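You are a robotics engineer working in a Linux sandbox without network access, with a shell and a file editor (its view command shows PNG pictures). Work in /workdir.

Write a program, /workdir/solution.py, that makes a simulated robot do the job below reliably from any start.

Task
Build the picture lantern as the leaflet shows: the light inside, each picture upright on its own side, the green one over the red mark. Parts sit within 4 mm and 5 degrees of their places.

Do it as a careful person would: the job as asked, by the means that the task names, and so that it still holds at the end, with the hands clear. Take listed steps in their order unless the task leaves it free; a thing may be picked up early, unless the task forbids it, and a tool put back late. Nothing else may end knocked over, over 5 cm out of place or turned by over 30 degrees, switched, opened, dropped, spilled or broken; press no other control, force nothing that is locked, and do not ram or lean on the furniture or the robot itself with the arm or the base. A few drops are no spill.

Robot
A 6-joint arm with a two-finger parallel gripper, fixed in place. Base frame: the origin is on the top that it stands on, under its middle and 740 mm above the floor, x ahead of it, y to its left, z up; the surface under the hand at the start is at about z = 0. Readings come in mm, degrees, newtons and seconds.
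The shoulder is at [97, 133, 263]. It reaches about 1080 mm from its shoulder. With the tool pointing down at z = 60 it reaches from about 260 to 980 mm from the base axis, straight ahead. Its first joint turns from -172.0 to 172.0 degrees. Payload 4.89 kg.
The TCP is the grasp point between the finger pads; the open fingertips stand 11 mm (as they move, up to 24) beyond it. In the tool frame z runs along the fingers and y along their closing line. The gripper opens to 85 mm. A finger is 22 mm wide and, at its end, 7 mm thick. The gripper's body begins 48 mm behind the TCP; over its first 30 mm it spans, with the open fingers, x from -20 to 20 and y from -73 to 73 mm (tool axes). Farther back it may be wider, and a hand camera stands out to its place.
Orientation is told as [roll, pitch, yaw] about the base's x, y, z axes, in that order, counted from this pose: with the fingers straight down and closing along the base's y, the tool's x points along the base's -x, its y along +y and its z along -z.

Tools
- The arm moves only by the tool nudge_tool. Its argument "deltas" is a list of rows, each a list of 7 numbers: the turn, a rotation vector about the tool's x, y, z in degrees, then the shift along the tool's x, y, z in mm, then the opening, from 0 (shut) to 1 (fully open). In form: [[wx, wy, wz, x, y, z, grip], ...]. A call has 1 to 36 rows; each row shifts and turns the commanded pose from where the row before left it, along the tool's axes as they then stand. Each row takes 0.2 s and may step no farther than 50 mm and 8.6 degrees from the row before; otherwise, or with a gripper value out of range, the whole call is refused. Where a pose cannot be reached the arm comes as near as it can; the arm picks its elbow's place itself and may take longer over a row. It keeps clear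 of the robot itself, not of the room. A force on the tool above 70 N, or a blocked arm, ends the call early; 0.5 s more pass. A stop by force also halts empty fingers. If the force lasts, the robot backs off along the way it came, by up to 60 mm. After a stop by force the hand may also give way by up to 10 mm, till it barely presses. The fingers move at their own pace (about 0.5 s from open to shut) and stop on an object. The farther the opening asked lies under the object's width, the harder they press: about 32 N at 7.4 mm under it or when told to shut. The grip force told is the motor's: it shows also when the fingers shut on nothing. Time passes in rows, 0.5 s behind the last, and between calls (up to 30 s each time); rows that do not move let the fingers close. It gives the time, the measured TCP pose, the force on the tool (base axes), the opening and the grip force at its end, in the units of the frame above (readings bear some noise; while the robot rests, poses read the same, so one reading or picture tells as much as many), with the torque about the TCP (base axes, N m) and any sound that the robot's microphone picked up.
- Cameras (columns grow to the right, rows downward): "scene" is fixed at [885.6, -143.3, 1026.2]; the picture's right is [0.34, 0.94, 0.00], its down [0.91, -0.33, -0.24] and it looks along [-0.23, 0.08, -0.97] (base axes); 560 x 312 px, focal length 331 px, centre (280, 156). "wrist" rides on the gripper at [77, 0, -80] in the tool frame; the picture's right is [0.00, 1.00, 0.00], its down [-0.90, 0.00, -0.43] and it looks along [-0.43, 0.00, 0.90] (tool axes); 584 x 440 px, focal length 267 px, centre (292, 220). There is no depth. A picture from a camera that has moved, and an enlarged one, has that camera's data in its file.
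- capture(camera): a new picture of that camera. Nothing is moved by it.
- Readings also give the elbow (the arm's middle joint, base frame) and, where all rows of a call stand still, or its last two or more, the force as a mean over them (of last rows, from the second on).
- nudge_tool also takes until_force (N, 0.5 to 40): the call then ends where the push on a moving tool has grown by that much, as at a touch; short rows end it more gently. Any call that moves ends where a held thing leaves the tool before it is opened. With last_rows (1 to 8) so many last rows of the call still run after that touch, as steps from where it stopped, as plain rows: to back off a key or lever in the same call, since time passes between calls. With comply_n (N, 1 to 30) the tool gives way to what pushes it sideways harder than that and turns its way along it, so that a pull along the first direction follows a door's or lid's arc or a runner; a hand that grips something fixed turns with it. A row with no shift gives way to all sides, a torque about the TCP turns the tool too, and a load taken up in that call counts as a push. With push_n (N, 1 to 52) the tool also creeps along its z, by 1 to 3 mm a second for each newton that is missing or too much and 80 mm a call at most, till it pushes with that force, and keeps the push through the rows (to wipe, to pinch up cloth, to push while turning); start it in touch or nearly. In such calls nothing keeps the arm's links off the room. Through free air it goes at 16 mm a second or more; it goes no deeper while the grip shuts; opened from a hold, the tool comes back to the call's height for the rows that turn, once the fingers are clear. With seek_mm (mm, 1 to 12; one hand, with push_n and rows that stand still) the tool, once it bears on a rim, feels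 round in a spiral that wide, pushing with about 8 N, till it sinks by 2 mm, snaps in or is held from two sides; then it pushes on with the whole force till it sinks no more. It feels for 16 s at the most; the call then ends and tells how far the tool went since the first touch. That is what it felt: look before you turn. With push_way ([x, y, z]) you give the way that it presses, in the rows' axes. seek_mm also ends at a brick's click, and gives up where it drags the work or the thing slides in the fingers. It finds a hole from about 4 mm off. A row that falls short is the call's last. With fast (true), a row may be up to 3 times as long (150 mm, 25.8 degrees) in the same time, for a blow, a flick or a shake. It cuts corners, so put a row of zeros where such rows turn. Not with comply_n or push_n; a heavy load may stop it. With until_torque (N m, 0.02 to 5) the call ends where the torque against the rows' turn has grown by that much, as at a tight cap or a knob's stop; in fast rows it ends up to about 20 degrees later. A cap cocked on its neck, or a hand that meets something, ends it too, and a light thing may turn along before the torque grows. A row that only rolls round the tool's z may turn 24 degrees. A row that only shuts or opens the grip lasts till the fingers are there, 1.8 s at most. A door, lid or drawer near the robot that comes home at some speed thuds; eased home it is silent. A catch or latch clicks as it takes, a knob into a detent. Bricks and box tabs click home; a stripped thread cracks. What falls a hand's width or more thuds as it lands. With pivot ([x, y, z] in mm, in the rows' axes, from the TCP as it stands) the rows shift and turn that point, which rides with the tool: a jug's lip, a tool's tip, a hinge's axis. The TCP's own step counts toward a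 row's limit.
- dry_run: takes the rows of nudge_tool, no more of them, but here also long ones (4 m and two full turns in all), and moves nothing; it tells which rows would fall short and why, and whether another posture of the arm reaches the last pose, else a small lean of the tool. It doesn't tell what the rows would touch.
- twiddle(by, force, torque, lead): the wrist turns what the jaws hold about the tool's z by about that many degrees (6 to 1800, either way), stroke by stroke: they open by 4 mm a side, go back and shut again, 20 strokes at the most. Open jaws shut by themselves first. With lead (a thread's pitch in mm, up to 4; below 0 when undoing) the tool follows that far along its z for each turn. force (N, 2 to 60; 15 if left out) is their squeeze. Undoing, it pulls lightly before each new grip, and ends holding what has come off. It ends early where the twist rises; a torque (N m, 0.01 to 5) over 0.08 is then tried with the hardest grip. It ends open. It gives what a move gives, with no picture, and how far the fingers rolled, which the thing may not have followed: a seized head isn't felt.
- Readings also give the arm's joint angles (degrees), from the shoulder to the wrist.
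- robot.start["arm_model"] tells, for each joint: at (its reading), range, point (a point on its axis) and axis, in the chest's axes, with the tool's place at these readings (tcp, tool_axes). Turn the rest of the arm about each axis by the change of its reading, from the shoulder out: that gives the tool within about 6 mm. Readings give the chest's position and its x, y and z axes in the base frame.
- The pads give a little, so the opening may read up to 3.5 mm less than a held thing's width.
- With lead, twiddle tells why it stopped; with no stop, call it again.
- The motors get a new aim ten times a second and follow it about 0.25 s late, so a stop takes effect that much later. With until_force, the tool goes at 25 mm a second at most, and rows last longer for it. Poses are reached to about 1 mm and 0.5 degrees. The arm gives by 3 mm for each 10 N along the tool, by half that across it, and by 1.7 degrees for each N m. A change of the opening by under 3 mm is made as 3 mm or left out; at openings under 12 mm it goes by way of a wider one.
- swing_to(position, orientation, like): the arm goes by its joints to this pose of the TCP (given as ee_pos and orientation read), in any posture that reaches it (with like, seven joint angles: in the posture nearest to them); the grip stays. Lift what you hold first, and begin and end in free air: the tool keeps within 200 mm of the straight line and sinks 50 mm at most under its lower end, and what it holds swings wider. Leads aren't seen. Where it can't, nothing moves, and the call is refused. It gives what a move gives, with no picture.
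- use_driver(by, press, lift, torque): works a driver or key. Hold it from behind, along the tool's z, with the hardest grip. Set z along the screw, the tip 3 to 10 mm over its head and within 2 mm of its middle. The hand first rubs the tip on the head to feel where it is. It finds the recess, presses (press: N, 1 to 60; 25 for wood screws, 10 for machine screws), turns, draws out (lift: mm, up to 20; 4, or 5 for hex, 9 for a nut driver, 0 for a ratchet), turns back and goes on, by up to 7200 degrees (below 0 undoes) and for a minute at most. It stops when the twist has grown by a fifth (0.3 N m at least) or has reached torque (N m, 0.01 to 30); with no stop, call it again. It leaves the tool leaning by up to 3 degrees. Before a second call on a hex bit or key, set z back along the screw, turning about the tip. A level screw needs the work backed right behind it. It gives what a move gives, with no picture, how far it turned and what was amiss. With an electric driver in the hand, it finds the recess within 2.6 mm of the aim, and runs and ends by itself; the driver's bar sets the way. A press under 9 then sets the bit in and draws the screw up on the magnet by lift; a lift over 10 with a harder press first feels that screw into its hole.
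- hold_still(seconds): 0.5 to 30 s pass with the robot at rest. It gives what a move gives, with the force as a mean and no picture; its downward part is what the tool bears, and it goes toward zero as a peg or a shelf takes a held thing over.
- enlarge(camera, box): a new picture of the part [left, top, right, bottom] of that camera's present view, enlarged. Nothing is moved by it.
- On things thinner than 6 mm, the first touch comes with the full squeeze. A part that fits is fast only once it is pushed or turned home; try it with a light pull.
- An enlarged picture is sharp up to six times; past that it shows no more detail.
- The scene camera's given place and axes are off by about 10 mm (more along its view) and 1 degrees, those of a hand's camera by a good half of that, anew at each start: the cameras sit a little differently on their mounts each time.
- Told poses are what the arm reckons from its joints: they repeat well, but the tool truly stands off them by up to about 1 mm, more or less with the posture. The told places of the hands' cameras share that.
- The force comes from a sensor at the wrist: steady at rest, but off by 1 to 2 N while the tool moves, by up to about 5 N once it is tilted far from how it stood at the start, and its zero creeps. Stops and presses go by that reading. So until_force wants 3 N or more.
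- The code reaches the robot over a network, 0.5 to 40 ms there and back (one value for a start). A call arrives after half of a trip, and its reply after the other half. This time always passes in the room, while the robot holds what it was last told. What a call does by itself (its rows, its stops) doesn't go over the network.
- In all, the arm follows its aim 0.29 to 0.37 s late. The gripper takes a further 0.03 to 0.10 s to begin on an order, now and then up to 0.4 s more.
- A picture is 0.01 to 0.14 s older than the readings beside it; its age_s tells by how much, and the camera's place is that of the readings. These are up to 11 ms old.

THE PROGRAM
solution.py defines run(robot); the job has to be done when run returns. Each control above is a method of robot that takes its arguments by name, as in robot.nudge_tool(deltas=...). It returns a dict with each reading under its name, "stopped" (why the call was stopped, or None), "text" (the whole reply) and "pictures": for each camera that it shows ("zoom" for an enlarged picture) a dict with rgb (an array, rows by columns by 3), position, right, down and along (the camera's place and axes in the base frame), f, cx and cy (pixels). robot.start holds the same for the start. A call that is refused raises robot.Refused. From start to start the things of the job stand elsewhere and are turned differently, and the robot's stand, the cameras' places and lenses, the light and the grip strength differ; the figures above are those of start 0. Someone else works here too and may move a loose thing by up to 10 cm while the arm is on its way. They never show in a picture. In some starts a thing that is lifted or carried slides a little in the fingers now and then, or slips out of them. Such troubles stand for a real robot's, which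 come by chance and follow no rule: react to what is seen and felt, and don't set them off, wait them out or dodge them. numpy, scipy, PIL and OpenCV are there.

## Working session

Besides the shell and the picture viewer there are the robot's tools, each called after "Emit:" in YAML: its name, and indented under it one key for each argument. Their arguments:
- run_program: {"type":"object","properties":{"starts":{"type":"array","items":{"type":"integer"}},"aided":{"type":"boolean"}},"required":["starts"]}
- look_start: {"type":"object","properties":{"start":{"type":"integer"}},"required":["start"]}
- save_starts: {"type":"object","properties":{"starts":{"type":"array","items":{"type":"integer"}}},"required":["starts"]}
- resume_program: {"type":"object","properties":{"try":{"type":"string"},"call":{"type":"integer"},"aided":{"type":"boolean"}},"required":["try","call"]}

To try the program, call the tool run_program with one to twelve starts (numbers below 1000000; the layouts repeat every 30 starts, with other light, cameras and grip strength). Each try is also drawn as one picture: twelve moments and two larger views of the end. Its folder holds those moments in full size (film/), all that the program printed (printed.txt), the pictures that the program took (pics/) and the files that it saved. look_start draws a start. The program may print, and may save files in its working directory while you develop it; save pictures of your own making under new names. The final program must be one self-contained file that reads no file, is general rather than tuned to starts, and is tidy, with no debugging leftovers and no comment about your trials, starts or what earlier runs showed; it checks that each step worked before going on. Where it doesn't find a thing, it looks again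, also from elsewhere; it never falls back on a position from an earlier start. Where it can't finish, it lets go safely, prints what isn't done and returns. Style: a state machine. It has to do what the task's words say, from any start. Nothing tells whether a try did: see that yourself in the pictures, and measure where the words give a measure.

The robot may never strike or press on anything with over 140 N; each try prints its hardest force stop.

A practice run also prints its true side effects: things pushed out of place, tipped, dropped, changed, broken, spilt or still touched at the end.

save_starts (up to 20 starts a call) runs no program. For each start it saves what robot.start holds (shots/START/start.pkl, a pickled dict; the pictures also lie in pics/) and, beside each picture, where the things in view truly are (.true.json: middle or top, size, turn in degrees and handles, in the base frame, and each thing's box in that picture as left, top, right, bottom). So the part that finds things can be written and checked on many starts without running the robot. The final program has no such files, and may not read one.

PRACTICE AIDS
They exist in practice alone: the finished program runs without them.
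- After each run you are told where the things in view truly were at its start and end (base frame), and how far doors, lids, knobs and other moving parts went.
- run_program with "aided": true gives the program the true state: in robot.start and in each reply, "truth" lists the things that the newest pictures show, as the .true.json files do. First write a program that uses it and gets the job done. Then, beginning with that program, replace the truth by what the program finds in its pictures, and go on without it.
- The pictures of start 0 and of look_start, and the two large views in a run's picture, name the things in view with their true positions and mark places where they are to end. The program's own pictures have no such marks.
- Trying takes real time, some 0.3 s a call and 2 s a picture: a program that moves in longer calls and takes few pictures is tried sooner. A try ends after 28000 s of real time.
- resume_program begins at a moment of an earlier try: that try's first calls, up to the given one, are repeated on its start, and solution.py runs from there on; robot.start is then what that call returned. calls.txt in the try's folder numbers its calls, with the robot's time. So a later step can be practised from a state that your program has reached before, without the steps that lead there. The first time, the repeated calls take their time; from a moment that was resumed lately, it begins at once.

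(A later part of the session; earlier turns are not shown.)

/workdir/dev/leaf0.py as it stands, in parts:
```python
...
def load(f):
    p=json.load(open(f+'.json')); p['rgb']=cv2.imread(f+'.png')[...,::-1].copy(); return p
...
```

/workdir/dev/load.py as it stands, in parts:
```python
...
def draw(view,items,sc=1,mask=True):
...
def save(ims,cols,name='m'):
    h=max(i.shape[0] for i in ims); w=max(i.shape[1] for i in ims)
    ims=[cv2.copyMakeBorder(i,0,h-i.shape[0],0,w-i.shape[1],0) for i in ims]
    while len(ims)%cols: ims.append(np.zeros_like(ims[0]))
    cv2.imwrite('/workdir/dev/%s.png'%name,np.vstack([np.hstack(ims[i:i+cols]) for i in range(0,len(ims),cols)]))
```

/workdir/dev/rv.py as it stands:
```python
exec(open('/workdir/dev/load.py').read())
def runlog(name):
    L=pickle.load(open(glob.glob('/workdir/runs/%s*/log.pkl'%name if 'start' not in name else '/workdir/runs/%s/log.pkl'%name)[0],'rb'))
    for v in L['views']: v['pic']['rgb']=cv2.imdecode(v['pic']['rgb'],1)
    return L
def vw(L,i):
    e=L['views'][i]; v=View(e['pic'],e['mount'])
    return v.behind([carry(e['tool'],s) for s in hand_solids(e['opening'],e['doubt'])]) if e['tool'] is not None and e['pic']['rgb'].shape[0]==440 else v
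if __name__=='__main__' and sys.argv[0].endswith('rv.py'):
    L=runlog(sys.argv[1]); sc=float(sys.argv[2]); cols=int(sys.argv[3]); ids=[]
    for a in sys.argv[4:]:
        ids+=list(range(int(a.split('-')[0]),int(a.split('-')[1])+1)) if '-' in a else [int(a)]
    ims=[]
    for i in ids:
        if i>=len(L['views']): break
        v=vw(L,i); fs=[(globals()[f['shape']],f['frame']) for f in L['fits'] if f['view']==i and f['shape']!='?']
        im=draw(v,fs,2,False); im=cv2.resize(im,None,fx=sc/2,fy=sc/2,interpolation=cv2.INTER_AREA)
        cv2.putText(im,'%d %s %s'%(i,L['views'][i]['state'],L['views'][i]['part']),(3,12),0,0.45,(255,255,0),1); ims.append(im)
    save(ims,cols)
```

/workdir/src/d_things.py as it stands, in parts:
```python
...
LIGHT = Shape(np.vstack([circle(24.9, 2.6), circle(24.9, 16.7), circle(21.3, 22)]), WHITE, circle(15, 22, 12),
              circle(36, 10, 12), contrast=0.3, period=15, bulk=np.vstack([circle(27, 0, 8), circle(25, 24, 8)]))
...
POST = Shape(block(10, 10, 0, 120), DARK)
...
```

```bash
cd /workdir && cat src/f_task.py
```

```text
# ----------------------------------------------------------- state machine

class State(Enum):
    FIND_LEAFLET = auto()
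    MOVE_LEAFLET = auto()
    FIND_BASE = auto()
    CALIBRATE = auto()
    SURVEY = auto()
    CHOOSE = auto()
    SEARCH = auto()
    APPROACH = auto()
    GRASP = auto()
    CARRY = auto()
    SEAT = auto()
    CHECK = auto()
    RECOVER = auto()
    RETURN_LEAFLET = auto()
    GIVE_UP = auto()
    DONE = auto()


OVER_LEAFLET = 430.0
OVER_PARTS = 175.0
SHOULDER_SWEEP = 250.0
ON_TABLE = (20, 20, 0, 0, 0, 10)


class Builder:
    """Each state is a method that does its step, checks it and names the next state."""

    def __init__(self, robot):
        self.robot = robot
        self.arm = Arm(robot)
        self.eye = Eye(robot, self.arm)
        self.leaflet, self.base, self.tray = Thing('leaflet', LEAFLET), Thing('base', BASE), Thing('tray', TRAY)
        self.parts = [Part(*step) for step in STEPS]
        self.part = None
        self.goal = None
        self.leaflet_shift = np.zeros(3)
        self.troubles = Counter()
        self.failed = None

    def run(self):
        state = State.FIND_LEAFLET
        while state is not State.DONE:
            try:
                state = getattr(self, state.name.lower())()
            except (Trouble, self.robot.Refused) as trouble:
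                state = self.after_trouble(state, trouble)
        self.report()

    def after_trouble(self, state, trouble):
        print('%s%s: %s' % (state.name, ' (%s)' % self.part.name if self.part else '', trouble))
        self.troubles[state, self.part] += 1
        if self.troubles[state, self.part] >= 4:
            return State.DONE if state in (State.GIVE_UP, State.RETURN_LEAFLET) else State.GIVE_UP
        return State.RECOVER if self.part and state is not State.GIVE_UP else state

    def report(self):
        missing = [part.name for part in self.parts if part.bearer is not self.base]
        if length(self.leaflet_shift) > 25:
            missing.append('leaflet back in its place')
        print('Not done: %s.' % ', '.join(missing) if missing else 'The lantern is built.')

    # ---- what is known

    def others(self, *but):
        things = [self.leaflet, self.base] + self.parts
        return [thing for thing in things if thing.local is not None and thing not in but]

    def clear_height(self, tool=None, held=None):
        """The TCP's height at which the hand, with what it holds, passes over all but the leaflet."""
        top = max([thing.solid[:, 2].max() for thing in self.others(self.leaflet, held)] + [126])
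        hang = 25.0
        if held is not None:
            hang = max(hang, tool[2, 3] - carry(tool @ held.local, held.shape.bulk)[:, 2].min())
        return top + 24 + hang

    def first_in_reach(self, options, route=lambda option: [option]):
        for option in options:
            if self.arm.reaches(*route(option)):
                return option
        raise Trouble('the arm does not reach there')

    def lookouts(self):
        """Goes to one high viewpoint after another in front of the leaflet, and gives the view from each."""
        desk = shifted(self.leaflet.frame, -self.leaflet_shift)
        for along, ahead, turn in ((0, 300, -90), (60, 380, 90), (-200, 330, -90), (250, 280, -90)):
            target = carry(desk, (along, -ahead, 0))
            for distance in (620, 520):
                tool = self.eye.viewpoint(target, yaw_of(desk) + turn, distance, pitch=-4 if turn < 0 else 15)
                if self.arm.reaches(*self.arm.route(tool, OVER_LEAFLET)):
                    self.arm.travel(tool, OVER_LEAFLET)
                    yield target, self.eye.look().behind([self.leaflet.solid])
                    break

    # ---- the leaflet, which may stand where the shoulder has to swing

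    def find_leaflet(self):
        self.arm.move(shifted(self.arm.aim, Z * max(0, OVER_LEAFLET - self.arm.place[2])))
        for view in self.first_views():
            for match in spot(view, LEAFLET, 500 * X, 600, 20, (30, 30, 20, 2, 2, 10))[:1]:
                if self.face_leaflet(upright(match.frame)):
                    return State.MOVE_LEAFLET
        raise Trouble('the leaflet was not found')

    def first_views(self):
        yield View(self.robot.capture(camera='scene')['pictures']['scene'])
        for turn in (120, 40, -40, -120):
            self.arm.move(hand_pose(self.arm.place, self.arm.swing(self.arm.aim) + turn))
            yield self.eye.look()

    def face_leaflet(self, frame):
        """Looks at the leaflet from its front and notes its pose; tells whether it was there."""
        self.arm.travel(hand_pose(carry(frame, (90, -90, OVER_LEAFLET)), yaw_of(frame) + 90, 5), OVER_LEAFLET)
        spread = (20, 20, self.eye.doubt, 1, 1, 10)
        for match in spot(self.eye.look(), LEAFLET, place_of(frame), 140, 10, spread, yaw_of(frame) + span(30, 4)):
            self.leaflet.put(upright(match.frame))
            return True
        return False

    def slide_leaflet(self, by):
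        """Takes the leaflet by its top edge and draws it over the table."""
        arm = self.arm
        board = self.leaflet.frame @ BOARD
        up = board[:3, 1]
        grip = hand_pose(carry(board, (100, 156, -1.5)), yaw_of(self.leaflet.frame), roll=-30)
        arm.asked_opening = 60
        arm.move(shifted(grip, Z * 110), shifted(grip, up * 50))
        start = arm.place
        try:
            if arm.feel(-50 * up, 8, speed=25):
                raise Trouble('the fingers struck the leaflet')
            arm.set_opening(0)
            if not 1 < arm.opening < 8:
                raise Trouble('the leaflet is not between the fingers')
            arm.move(shifted(arm.aim, Z), shifted(arm.aim, Z + by), shifted(arm.aim, by), speed=60)
        finally:
            moved = at_height(arm.place - start + 50 * up, 0) * (arm.asked_opening == 0)
            self.leaflet_shift += moved
            self.leaflet.put(shifted(self.leaflet.frame, moved))
            arm.set_opening(60)
            arm.move(shifted(arm.aim, up * 60), shifted(arm.aim, up * 60 + Z * 110))
            arm.asked_opening = FULL_OPENING

    def move_leaflet(self):
        frame = self.leaflet.frame
        upper_part = carry(frame @ BOARD, grid(np.linspace(-210, 210, 15), (70, 110, 150), (0,)))
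        away = heading(yaw_of(frame) + 15)
        for distance in range(0, 200, 10):
            if np.linalg.norm((upper_part + distance * away - self.arm.column)[:, :2], axis=1).min() > SHOULDER_SWEEP:
                break
        if distance <= (20 if self.leaflet_shift.any() else 0):
            return State.FIND_BASE
        self.slide_leaflet((distance + 10) * away)
        if not self.face_leaflet(self.leaflet.frame):
            return State.FIND_LEAFLET
        return State.MOVE_LEAFLET

    def return_leaflet(self):
        self.part = None
        if length(self.leaflet_shift) > 10:
            if not self.face_leaflet(self.leaflet.frame):
                raise Trouble('the leaflet was not found')
            self.slide_leaflet(-self.leaflet_shift)
            return State.RETURN_LEAFLET
        return State.DONE

    # ---- finding things

    def marked_side(self, view, frame):
        """The base's pose, turned so that the red mark is on its own side, or None if no mark shows."""
        turned = [frame @ pose(yaw=yaw) for yaw in (0, 90, 180, 270)]
        redness = [np.mean(view.colours(carry(each, RED_MARK)) @ RED) for each in turned]
        return turned[int(np.argmax(redness))] if max(redness) > np.median(redness) + 0.4 else None

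    def find_base(self):
        for target, view in self.lookouts():
            for match in spot(view, BASE, target, 500, 10, ON_TABLE):
                frame = self.marked_side(view, match.frame)
                if frame is not None:
                    self.base.put(frame)
                    return State.CALIBRATE
        raise Trouble('the base was not found')

    def calibrate(self):
        """Finds how the wrist camera truly sits, from views of the base."""
        views, frames = [], []
        first = nearest(yaw_of(self.base.frame), self.arm.swing(hand_pose(place_of(self.base.frame), 0)) - 90, 90)
        for turn, aside, height in ((90, 90, 280), (0, 0, 180), (90, -55, 180), (180, 0, 180)):
            over = pose(place_of(self.base.frame), first + turn)
            self.arm.travel(hand_pose(carry(over, (35, aside, height)), first + turn), OVER_PARTS)
            views.append(self.eye.look(self.base.solid, 25))
            matches = spot(views[-1], BASE, place_of(over), 40, 5, (20, 20, 10, 1, 1, 10),
                           yaw_of(self.base.frame) + span(8, 4), count=2)
            if not matches:
                return State.FIND_BASE
            frames.append(matches[0].frame)
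        mount, match = calibrate(views, BASE, frames)
        frame = self.marked_side(views[1], match.frame)
        if frame is None or not match.holds():
            return State.FIND_BASE
        self.eye.mount, self.eye.doubt = mount, 1.0
        self.base.put(frame)
        return State.SURVEY

    def survey(self):
        light, roof = self.parts[0], self.parts[-1]
        for target, view in self.lookouts():
            if self.tray.local is None:
                self.find_tray(view, target)
            for part in (roof, light):
                if part.local is None:
                    self.find_loose(part, view, target, 700)
            if all(part.local is not None for part in self.parts):
                return State.CHOOSE
        raise Trouble('not all parts were found')

    def find_tray(self, view, around):
        """Finds the tray that bears the posts, and tells the pictures on it apart by their colours."""
        shafts = np.vstack([carry(holder, grid((0,), (0,), (60, 85, 110))) for holder in POST_HOLDERS])
        for match, turn in itertools.product(spot(view, TRAY, around, 600, 10, ON_TABLE, count=4), (0, 180)):
            frame = match.frame @ pose(yaw=turn)
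            grey = np.median(view.colours(carry(frame, TRAY.inner)), 0)
            if np.mean((view.colours(carry(frame, shafts)) - grey).max(1) < -0.4) > 0.7:
                break
        else:
            return
        view = self.eye.look(carry(frame, block(130, 100, 0, 100)), 10)
        frame = fit(view, TRAY, frame, ON_TABLE, 5).frame
        grey = np.median(view.colours(carry(frame, TRAY.inner)), 0)
        face = grid(span(24, 6), (0,), np.arange(40, 80, 5))
        tints = np.array([np.mean(view.colours(carry(frame @ slot, face)) - grey, 0) for slot in PANEL_SLOTS])
        tints -= tints.mean(1, keepdims=True)
        pictures = [part for part in self.parts if part.kind == 'picture']
        hues = np.array([HUES[part.name] for part in pictures], float)
        likeness = hues @ tints.T / np.outer(np.linalg.norm(hues, axis=1), np.linalg.norm(tints, axis=1) + 0.05)
        slots = linear_sum_assignment(likeness, maximize=True)[1]
        if likeness[range(4), slots].min() > 0.4:
            self.tray.put(frame)
            posts = [part for part in self.parts if part.kind == 'post']
            for part, place in zip(posts + pictures, POST_HOLDERS + [PANEL_SLOTS[slot] for slot in slots]):
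                part.put(frame @ place, self.tray)

    def find_loose(self, part, view, around, reach):
        """Finds the light or the roof, on the table or on a tray; tells whether it did."""
        view = view.behind(thing.solid for thing in self.others(part))
        light = part.kind == 'light'
        spread = (20, 20, 2, 0, 0, 0 if light else 10)
        for match in spot(view, part.shape, at_height(around, 2), reach, 6 if light else 10, spread, count=10):
            if match.holds(0.8, 0.6):
                part.put(match.frame)
                return True
        return False

    def track(self, thing, view):
        """Notes where the base or the tray now stands; tells whether it was found."""
        def refit(frame, error):
            before = thing.frame
            thing.put(frame)
            match = fit(view.behind(other.solid for other in self.others(thing, self.base)), thing.shape, frame,
                        (5, 5, 0, 0, 0, 2), error)
            thing.put(match.frame if match.holds(0.7, 0.25) else before)
            return match.holds(0.7, 0.25)

        if refit(thing.frame, 4):
            return True
        view = self.eye.look()
        yaws = yaw_of(thing.frame) + span(40, 4)
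        return any(refit(frame, 10) for _, frame in view.search(thing.shape, place_of(thing.frame), 130, 6, yaws))

    # ---- one part after another

    def choose(self):
        self.part = next((part for part in self.parts if part.bearer is not self.base), None)
        if self.part is None:
            return State.RETURN_LEAFLET
        return State.SEARCH if self.part.local is None else State.APPROACH

    def search(self):
        part = self.part
        part.put(None)
        for target, view in self.lookouts():
            if part.kind in ('light', 'roof') and self.find_loose(part, view, target, 700):
                return State.APPROACH
        raise Trouble('it was not found')

    def plan_grasp(self):
        """The grasp, in the part's frame, that keeps best clear of other things and is within reach."""
        part, arm = self.part, self.arm
        points = cloud(thing.solid for thing in self.others(part))
        options = []
        for yaw in np.arange(0, 360, part.shape.period):
            for pitch in (0, 10, -10, 20, -20) if part.kind == 'picture' else (0,):
                grasp = hand_pose(Z * part.handling.grip, yaw, pitch)
                tool = part.frame @ grasp
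                cost = arm.twist(tool) / 60 + abs(pitch) / 3 + max(0, 15 - hand_gap(tool, part.handling.opening, points))
                options.append((cost, len(options), grasp))

        def route(grasp):
            tool = part.frame @ grasp
            over = shifted(tool, Z * (self.clear_height() - tool[2, 3]))
            return arm.route(over, over[2, 3]) + [tool, shifted(tool, Z * (self.clear_height() - 25))]

        return self.first_in_reach([grasp for *_, grasp in sorted(options)], route)

    def approach(self):
        """Brings the open hand right over the part, looking again after each move."""
        part, arm = self.part, self.arm
        grasp = self.plan_grasp()
        arm.asked_opening = part.handling.opening
        tool = part.frame @ grasp
        arm.travel(shifted(tool, Z * (max(OVER_PARTS, tool[2, 3] + 55) - tool[2, 3])), self.clear_height())
        for _ in range(3):
            if not self.sight():
                return State.SEARCH
            self.goal = part.frame @ grasp
            way = place_of(self.goal) - arm.place
            if length(way[:2]) > 6 or length(unscrew(inverse(arm.pose) @ self.goal)[3:]) > 5:
                return State.APPROACH
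            if -way[2] < 100:
                return State.GRASP
            if arm.descend(self.goal, np.zeros(3), 60, 8, speed=50):
                raise Trouble('the hand met something on its way down')
        raise Trouble('the hand did not get over it')

    def sight(self):
        """Measures the part from above; tells whether it was found."""
        part = self.part
        if part.bearer is self.tray:
            view = self.eye.look(np.vstack([part.solid, self.tray.solid]), 5)
            if not self.track(self.tray, view):
                return False
        else:
            view = self.eye.look(part.solid, 25)
        spread = (2, 2, 0.3, 0.5, 0.5, 1) if part.bearer is self.tray else (5, 5, 3, 0, 0, 3 * (part.kind == 'roof'))
        match = fit(view.behind(thing.solid for thing in self.others(part, self.base)), part.shape, part.frame, spread,
                    2 if part.bearer is self.tray else 7)
        if match.holds(0.5 if part.bearer is self.tray else 0.7, 0.2):
            part.put(match.frame, part.bearer)
            return True
        return part.kind in ('light', 'roof') and self.find_loose(part, self.eye.look(), place_of(part.frame), 150)

    def grasp(self):
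        part, arm = self.part, self.arm
        arm.move(shifted(self.goal, Z * (arm.place[2] - self.goal[2, 3])), speed=50)
        if arm.descend(self.goal, np.zeros(3), 12, 6, speed=25) or arm.descend(self.goal, np.zeros(3), 0, 6):
            raise Trouble('the fingers met something')
        arm.set_opening(0)
        if not self.holding():
            raise Trouble('it is not between the fingers')
        part.put(part.frame, arm)
        part.local = self.centred(part.local)
        arm.shift(Z * 25, speed=40)
        return State.CARRY

    def centred(self, local):
        """A part's pose in the hand once the fingers have centred it and, if it has flat sides, squared it."""
        grip = Z * self.part.handling.grip
        if self.part.kind in ('post', 'picture'):
            face = local[:3, np.abs(local[1, :3]).argmax()]
            local = screw(np.r_[0, 0, 0, np.degrees(np.cross(face * np.sign(face[1]), Y))]) @ local
        return shifted(local, -Y * carry(local, grip)[1])

    def holding(self):
        width = self.part.handling.width
        return self.arm.asked_opening == 0 and max(1, width - 4) < self.arm.opening < width + 4

    def plan_seat(self):
        """The part's seat on the base, in the turn that suits the wrist and the camera best."""
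        part, arm = self.part, self.arm
        options = []
        for yaw in np.arange(0, 360, part.shape.period):
            seat = part.seat @ pose(yaw=yaw)
            tool = self.base.frame @ seat @ inverse(part.local)
            cost = arm.twist(tool) / 60
            if part.kind == 'post':
                cost += 5 * (tool[:3, 0] @ (place_of(tool) - place_of(self.base.frame)) > 0)
            if part.kind == 'picture':
                cost += 5 * (yaw != 0)
            options.append((cost, len(options), seat))

        def route(seat):
            tool = self.base.frame @ seat @ inverse(part.local)
            return arm.route(tool, self.clear_height(tool, part))

        return self.first_in_reach([seat for *_, seat in sorted(options)], route)

    def carry(self):
        """Takes the part to the base, and measures both."""
        part, arm = self.part, self.arm
        seat = self.plan_seat()
        tool = self.base.frame @ seat @ inverse(part.local)
        height = self.clear_height(tool, part)
        aside = {'light': -45, 'roof': -140}.get(part.kind, 0) * tool[:3, 0]
        arm.travel(shifted(tool, aside + Z * (height - tool[2, 3])), height, speed=150)
        before = self.base.frame
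        if not self.track(self.base, self.eye.look(self.base.solid, 15)):
            raise Trouble('the base is not in sight')
        if length(place_of(self.base.frame) - place_of(before)) > 10:
            return State.CARRY
        self.measure_held()
        self.goal = self.base.frame @ seat @ inverse(part.local)
        return State.SEAT

    def measure_held(self):
        part, arm = self.part, self.arm
        if not self.holding():
            raise Trouble('it has left the fingers')
        view = self.eye.look(part.solid, 6)
        match = fit(view, part.shape, part.frame, (2, 0.5, 1, 0.3, 1, 0.5), 3, pivot=arm.pose)
        if match.holds(0.6, 0.2):
            part.put(match.frame, arm)

    def seat(self):
        part, arm, goal = self.part, self.arm, self.goal
        foot, entry = place_of(part.local), part.handling.entry
        arm.move(shifted(goal, Z * (arm.place[2] - goal[2, 3])), speed=100)
        for height, force, speed in ((entry + 16, 6, 50), (entry + 6, 6, 20), (entry - 4, 6, 10)):
            if arm.descend(goal, foot, height, force, speed):
                break
        else:
            arm.feel(-Z * (entry - 1), 9, speed=15)
        short = (carry(arm.pose, foot) - carry(goal, foot))[2]
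        if not self.holding() or not -2.5 < short < part.handling.play:
            raise Trouble('it stopped %.0f mm over its seat' % short)
        part.put(part.frame)
        self.let_go()
        return State.CHECK

    def let_go(self):
        self.arm.set_opening(self.part.handling.opening - 4)
        self.arm.shift(Z * 35, speed=50)
        self.arm.shift(Z * max(0, self.clear_height() - self.arm.place[2]), speed=150)

    def check(self):
        """Looks whether the part sits in its place."""
        part = self.part
        view = self.eye.look(np.vstack([part.solid, self.base.solid]), 10)
        turn = nearest(yaw_of(inverse(self.base.frame @ part.seat) @ part.frame), 0, 360)
        seat = self.base.frame @ part.seat @ pose(yaw=turn - nearest(turn, 0, part.shape.period))
        match = fit(view, part.shape, seat, (2, 2, 2, 1, 1, 1), 3)
        middle = part.shape.bulk.mean(0)
        off = length(carry(match.frame, middle) - carry(seat, middle))
        if not match.holds(0.4, 0.2) or off > 3.5 or length(unscrew(inverse(seat) @ match.frame)[3:]) > 4:
            raise Trouble('it does not sit in its place')
        part.put(seat, self.base)
        return State.CHOOSE

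    def recover(self):
        part, arm = self.part, self.arm
        if part.bearer is arm and self.holding():
            arm.shift(Z * max(0, self.clear_height(arm.pose, part) - arm.place[2]), speed=50)
            return State.CARRY
        dropped = part.bearer is arm
        if dropped:
            part.put(None)
        self.let_go()
        return State.CHOOSE

    def give_up(self):
        self.arm.set_opening(FULL_OPENING)
        self.arm.shift(Z * max(0, 250 - self.arm.place[2]))
        return State.RETURN_LEAFLET


def run(robot):
    Builder(robot).run()
```

```bash
cd /workdir && ls runs/012_start12 && awk '/^CHECK light/{f=1} f' runs/012_start12/trace.txt | cut -c1-170 | head -40; python3 dev/rv.py 012 1 2 47-50
```

```text
calls.txt
film
film.png
log.pkl
pics
printed.txt
solution.py
trace.txt
CHECK light call 136
    fit v47 LIGHT seen 1.00 sup 0.91 d [ 0.1  0.4 -0.6  0.   0.4  0. ] at [550.2  48.1  25.4] yaw -2.6 tilt 0.4
CHOOSE light call 137
APPROACH post 1 call 137
  #139 11 rows  [720.8 146.4 174.2] [-0.1  0.1 42.8] F [-0.5 -0.1  0. ] op 40.3 t 199  
    fit v48 TRAY seen 0.50 sup 0.81 d [ 1.6 -2.3  0.   0.   0.   0.3] at [762.3 242.6   0. ] yaw 43.2 tilt 0.0
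    fit v48 POST seen 0.88 sup 0.49 d [ 0.5 -0.2  0.  -0.3 -0.2  0.2] at [724.4 145.    4. ] yaw 43.4 tilt 0.4
SEARCH post 1 call 140
  #142 22 rows  [470.4  88.5 511.1] [  0.2  -4.1 -40.3] F [ 0.2 -0.2  0.1] op 40.3 t 204  
  #145 27 rows  [622.4  38.2 522.8] [  0.2  14.8 139.7] F [-0.4  0.9 -0.6] op 40.3 t 210  
  #148 27 rows  [364.7 -83.2 511.7] [  0.1  -4.1 -40.6] F [ 0.   0.8 -0.5] op 40.3 t 216  
  #151 14 rows  [617.6 291.3 511.7] [  0.1  -4.1 -40.5] F [0.1 0.1 0.4] op 40.3 t 220  
  !! Trouble('it was not found')
RECOVER post 1 call 152
  #153 1 rows  [617.6 291.3 511.6] [  0.1  -4.  -40.5] F [-0.2  0.4  0.3] op 36.3 t 221  
  #154 5 rows  [617.5 291.4 546.8] [  0.1  -4.1 -40.5] F [-0.1  0.5  0.2] op 36.3 t 223  
  #155 2 rows  [617.5 291.4 546.6] [  0.1  -4.  -40.5] F [-0.2  0.5  0.3] op 36.3 t 224  
CHOOSE post 1 call 155
SEARCH post 1 call 155
  #157 9 rows  [471.1  87.5 511.9] [  0.1  -4.1 -40.5] F [0.3 0.1 0.6] op 36.3 t 226  
  #160 27 rows  [623.2  38.  524.2] [  0.3  15.2 139.6] F [-0.3  1.4 -0.3] op 36.3 t 232  
  #163 27 rows  [364.6 -84.2 512.3] [  0.   -4.3 -40.4] F [ 0.3 -0.2  0.2] op 36.3 t 239  
  #166 14 rows  [618.  291.6 512.2] [  0.   -4.3 -40.3] F [ 0.3  0.4 -0.4] op 36.3 t 242  
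  !! Trouble('it was not found')
RECOVER post 1 call 167
  #168 1 rows  [618.  291.5 512.2] [  0.   -4.3 -40.3] F [ 0.1  0.3 -0.2] op 36.3 t 243  
  #169 5 rows  [617.9 291.4 546.9] [  0.   -4.3 -40.3] F [-0.3  0.4  0.2] op 36.3 t 245  
  #170 2 rows  [617.9 291.4 546.7] [  0.   -4.3 -40.3] F [-0.1  0.5  0.1] op 36.3 t 246  
CHOOSE post 1 call 170
SEARCH post 1 call 170
  #172 9 rows  [471.1  87.8 511.8] [ -0.1  -4.  -40.3] F [0.1 0.7 0.1] op 36.3 t 248  
  #175 27 rows  [623.1  38.3 523.3] [  0.2  14.9 139.7] F [ 0.   1.1 -0.1] op 36.3 t 254  
  #178 27 rows  [364.5 -84.5 512.2] [ -0.1  -4.  -40.4] F [0.3 0.3 0.2] op 36.3 t 260  
  #181 14 rows  [617.3 291.8 511.7] [ -0.2  -4.  -40.3] F [ 0.1  0.9 -0.2] op 36.3 t 264  
  !! Trouble('it was not found')
RECOVER post 1 call 182
  #183 1 rows  [617.2 291.5 511.8] [ -0.1  -4.  -40.3] F [ 0.2  0.9 -0.2] op 36.3 t 265  
  #184 5 rows  [617.  291.6 547.1] [ -0.1  -4.  -40.3] F [ 0.   0.8 -0.6] op 36.3 t 267  
  #185 2 rows  [617.1 291.6 547. ] [ -0.1  -4.  -40.3] F [ 0.   0.6 -0.6] op 36.3 t 268  
CHOOSE post 1 call 185
```

View /workdir/dev/m.png

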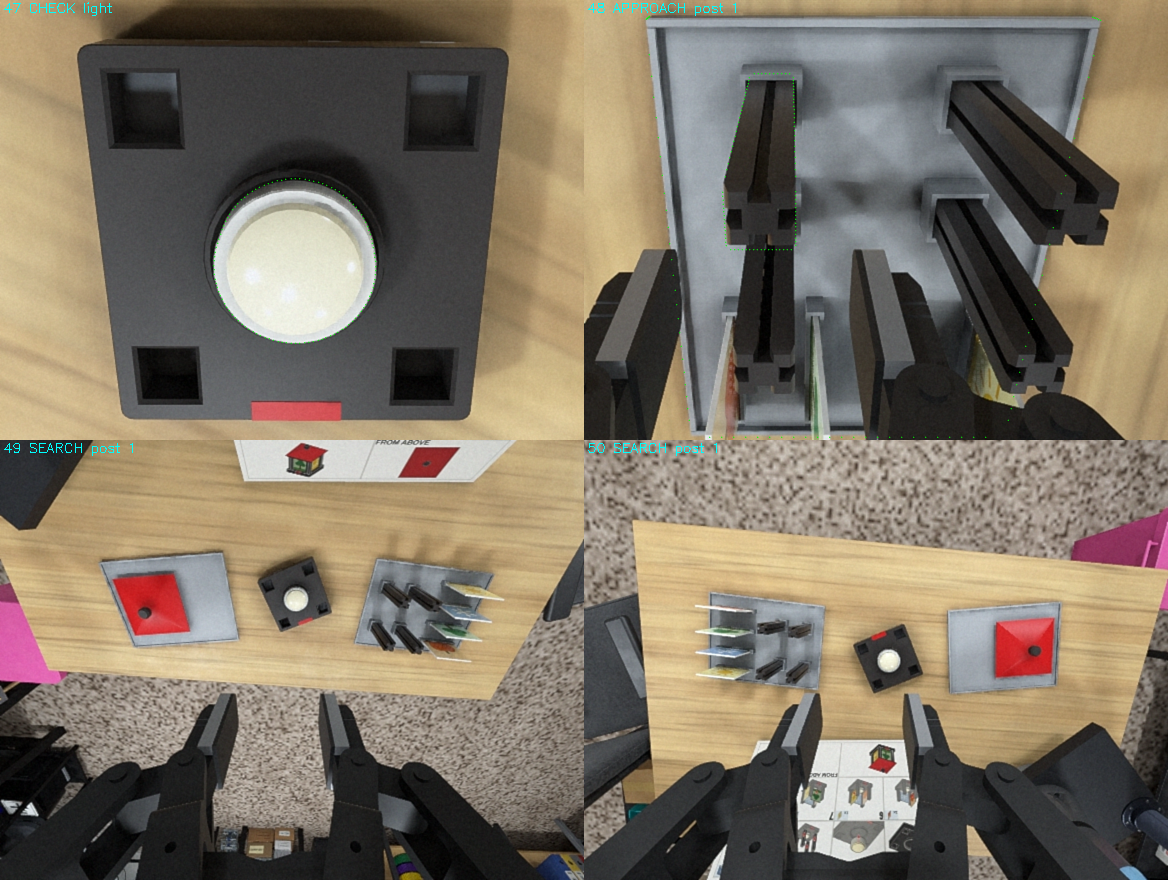

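```bash
cd /workdir && cat > dev/t8.py <<'EOF'
exec(open('/workdir/dev/rv.py').read())
L=runlog('012')
v=vw(L,48); f=[f for f in L['fits'] if f['view']==48][1]
im=draw(v,[(POST,f['frame'])],4,False)[200:1100,450:1000]
v2=vw(L,46); f2=[f for f in L['fits'] if f['view']==46][0]
im2=draw(v2,[(LIGHT,f2['frame'])],2,False)
save([im,im2],2)
EOF
python3 dev/t8.py
```

```text
(no output)
```

View /workdir/dev/m.png

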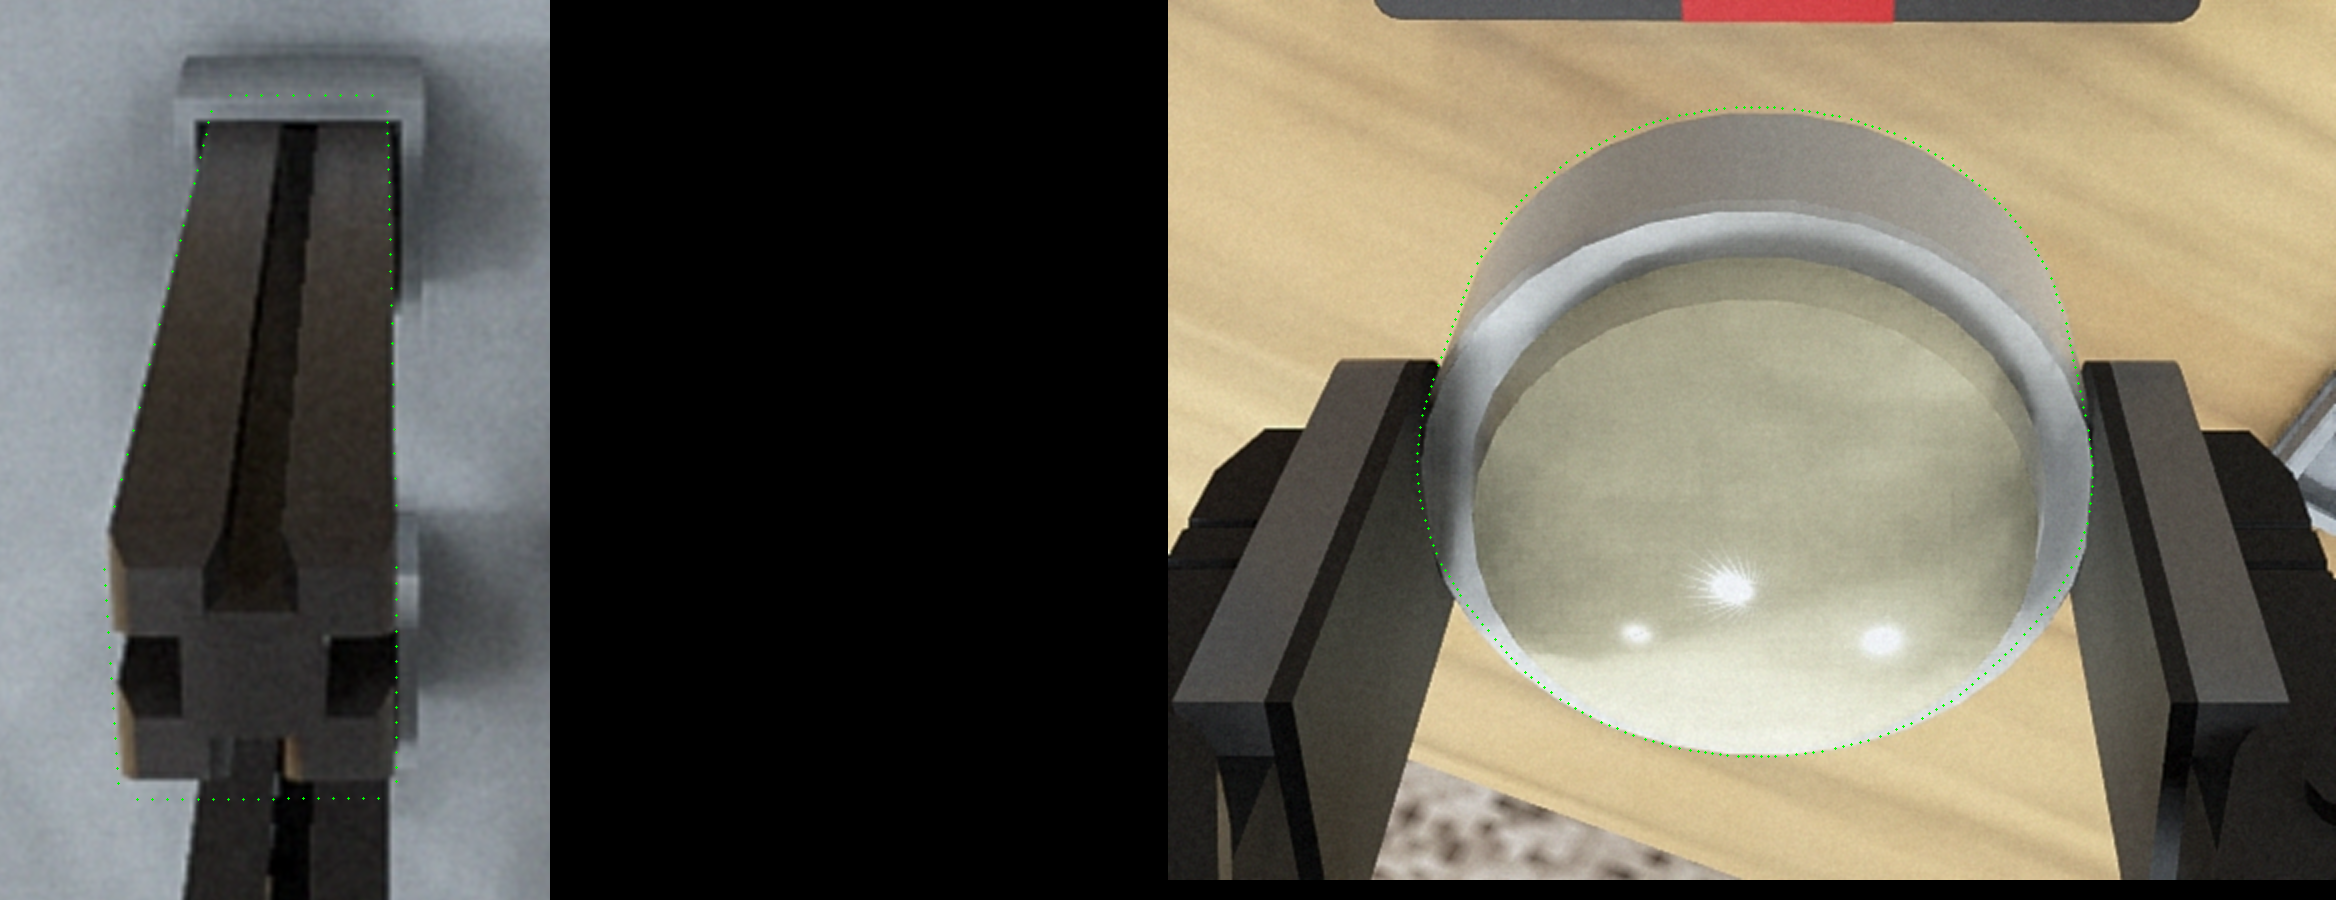

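```bash
cd /workdir && cat dev/t1.py && cat dev/t7.py && ls runs/007_start0 runs/009_start12 && python3 - <<'EOF'
import pickle
for r in ['007_start0','009_start12','009_start19','009_start9']:
    L=pickle.load(open('/workdir/runs/%s/log.pkl'%r,'rb'))
    print(r,type(L),len(L))
    if isinstance(L,list):
        print(L[0].keys()); print([ (i,e.get('tag')) for i,e in enumerate(L)])
EOF
```

```text
exec(open('dev/load.py').read())
BASE=Shape(block(63,63,0,26),DARK,border(63,63,26,-8),border(63,63,14,13),0.8,90,True)
K={}; ims=[]
for s in LOGS:
    log=getlog(s); t=time.time()
    tb=tpose(T(log[2]['truth'],'lantern base')[0])
    v=wview(log[2],margin=8)
    c=v.search(BASE,place_of(tb)+[100,50,0],400,10,np.arange(0,90,15))
    m=fit(v,BASE,c[0][1],(20,20,0,0,0,15),15)
    vs=[wview(e,margin=12) for e in log[3:6]+[log[11],log[2]]]; fr=[]; sup=[]
    for v in vs:
        c=v.search(BASE,place_of(m.frame),60,5,yaw_of(m.frame)+span(10,5),1)
        mm=fit(v,BASE,c[0][1],(20,20,10,1,1,15),12); fr.append(mm.frame); sup.append(round(mm.support,2))
    mount,M=calibrate(vs,BASE,fr)
    print(s,np.array(sup),unscrew(mount),unscrew(inverse(tb)@M.frame),M.seen,round(M.support,2),round(time.time()-t,2))
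    print('      ',np.array([np.sqrt(np.mean(np.clip(v.trace(BASE,M.frame,3).misses(M.frame),-1.5,1.5)**2)) for v in vs]),np.array([np.median(v.trace(BASE,M.frame,3).misses(M.frame)) for v in vs]))
    K[s]=(mount,M.frame)
pickle.dump(K,open('dev/K.pkl','wb'))
exec(open('dev/load.py').read())
K=pickle.load(open('dev/K.pkl','rb'))
def best(v,shape,around,reach,step,dyaw,spread,err):
    out=[]
    yaws=np.arange(0,shape.period,dyaw)
    for sc,f in v.search(shape,around,reach,step,yaws,3):
        m=fit(v,shape,f,spread,err); out.append((round(float(sc),2),round(float(v.scores(shape,m.frame,np.zeros((1,3)))[0]),2),round(float(m.support),2),m))
    return out
for s in LOGS:
    log=getlog(s); mount,fr=K[s]; v=wview(log[2],mount); tr=log[2]['truth']; t=time.time()
    L=T(log[0]['truth'],'leaflet')[0]; Lf=shifted(tpose(L,0),heading(L['yaw']+15)*130)
    v=v.behind([carry(Lf,LEAFLET_BULK*[1.05,1.1,1.05])]); c=place_of(fr)
    print(s)
    o=best(v,ROOF,c,600,10,15,(20,20,0,0,0,10),12); print('  roof',[x[:3] for x in o],place_of(o[0][3].frame)-place_of(tpose(T(tr,'lantern roof')[0],0)))
    roof=o[0][3].frame
    o=best(v,TRAY,c,600,10,6,(20,20,0,0,0,10),12); print('  tray',[x[:3] for x in o],[place_of(x[3].frame)[:2].round() for x in o])
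    o=best(v,LIGHT,c,600,6,90,(20,20,0,0,0,0),8); print('  puck',[x[:3] for x in o],place_of(o[0][3].frame)-place_of(tpose(T(tr,'puck light')[0],0)),round(time.time()-t,1))
runs/007_start0:
calls.txt
film
film.png
log.pkl
pics
printed.txt
solution.py

runs/009_start12:
calls.txt
film
film.png
log.pkl
pics
printed.txt
solution.py
007_start0 <class 'list'> 33
dict_keys(['name', 'pic', 'ee', 'ori', 'truth'])
[(0, None), (1, None), (2, None), (3, None), (4, None), (5, None), (6, None), (7, None), (8, None), (9, None), (10, None), (11, None), (12, None), (13, None), (14, None), (15, None), (16, None), (17, None), (18, None), (19, None), (20, None), (21, None), (22, None), (23, None), (24, None), (25, None), (26, None), (27, None), (28, None), (29, None), (30, None), (31, None), (32, None)]
009_start12 <class 'list'> 43
dict_keys(['name', 'pic', 'last', 'truth'])
[(0, None), (1, None), (2, None), (3, None), (4, None), (5, None), (6, None), (7, None), (8, None), (9, None), (10, None), (11, None), (12, None), (13, None), (14, None), (15, None), (16, None), (17, None), (18, None), (19, None), (20, None), (21, None), (22, None), (23, None), (24, None), (25, None), (26, None), (27, None), (28, None), (29, None), (30, None), (31, None), (32, None), (33, None), (34, None), (35, None), (36, None), (37, None), (38, None), (39, None), (40, None), (41, None), (42, None)]
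009_start19 <class 'list'> 43
dict_keys(['name', 'pic', 'last', 'truth'])
[(0, None), (1, None), (2, None), (3, None), (4, None), (5, None), (6, None), (7, None), (8, None), (9, None), (10, None), (11, None), (12, None), (13, None), (14, None), (15, None), (16, None), (17, None), (18, None), (19, None), (20, None), (21, None), (22, None), (23, None), (24, None), (25, None), (26, None), (27, None), (28, None), (29, None), (30, None), (31, None), (32, None), (33, None), (34, None), (35, None), (36, None), (37, None), (38, None), (39, None), (40, None), (41, None), (42, None)]
009_start9 <class 'list'> 43
dict_keys(['name', 'pic', 'last', 'truth'])
[(0, None), (1, None), (2, None), (3, None), (4, None), (5, None), (6, None), (7, None), (8, None), (9, None), (10, None), (11, None), (12, None), (13, None), (14, None), (15, None), (16, None), (17, None), (18, None), (19, None), (20, None), (21, None), (22, None), (23, None), (24, None), (25, None), (26, None), (27, None), (28, None), (29, None), (30, None), (31, None), (32, None), (33, None), (34, None), (35, None), (36, None), (37, None), (38, None), (39, None), (40, None), (41, None), (42, None)]
```

```bash
cd /workdir && python3 - <<'EOF'
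import pickle,cv2,numpy as np
L=pickle.load(open('/workdir/runs/009_start12/log.pkl','rb'))
print([(i,e['name']) for i,e in enumerate(L)])
EOF
```

```text
[(0, 'puck light'), (1, 'puck light'), (2, 'puck light'), (3, 'puck light'), (4, 'lantern base'), (5, 'puck light'), (6, 'grooved post'), (7, 'grooved post'), (8, 'lantern base'), (9, 'grooved post'), (10, 'grooved post'), (11, 'grooved post'), (12, 'lantern base'), (13, 'grooved post'), (14, 'grooved post'), (15, 'grooved post'), (16, 'lantern base'), (17, 'grooved post'), (18, 'grooved post'), (19, 'grooved post'), (20, 'lantern base'), (21, 'grooved post'), (22, 'picture panel'), (23, 'picture panel'), (24, 'lantern base'), (25, 'picture panel'), (26, 'picture panel'), (27, 'picture panel'), (28, 'lantern base'), (29, 'picture panel'), (30, 'picture panel'), (31, 'picture panel'), (32, 'lantern base'), (33, 'picture panel'), (34, 'picture panel'), (35, 'picture panel'), (36, 'lantern base'), (37, 'picture panel'), (38, 'lantern roof'), (39, 'lantern roof'), (40, 'lantern roof'), (41, 'lantern base'), (42, 'lantern roof')]
```

```bash
cd /workdir && python3 - <<'EOF'
exec(open('/workdir/dev/load.py').read())
L=pickle.load(open('/workdir/runs/009_start12/log.pkl','rb'))
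ims=[]
for i in (7,8,9,23,24,25):
    im=L[i]['pic']['rgb'][...,::-1].copy(); cv2.putText(im,str(i),(3,12),0,0.5,(255,255,0),1); ims.append(im)
save(ims,3)
EOF
```

```text
(no output)
```

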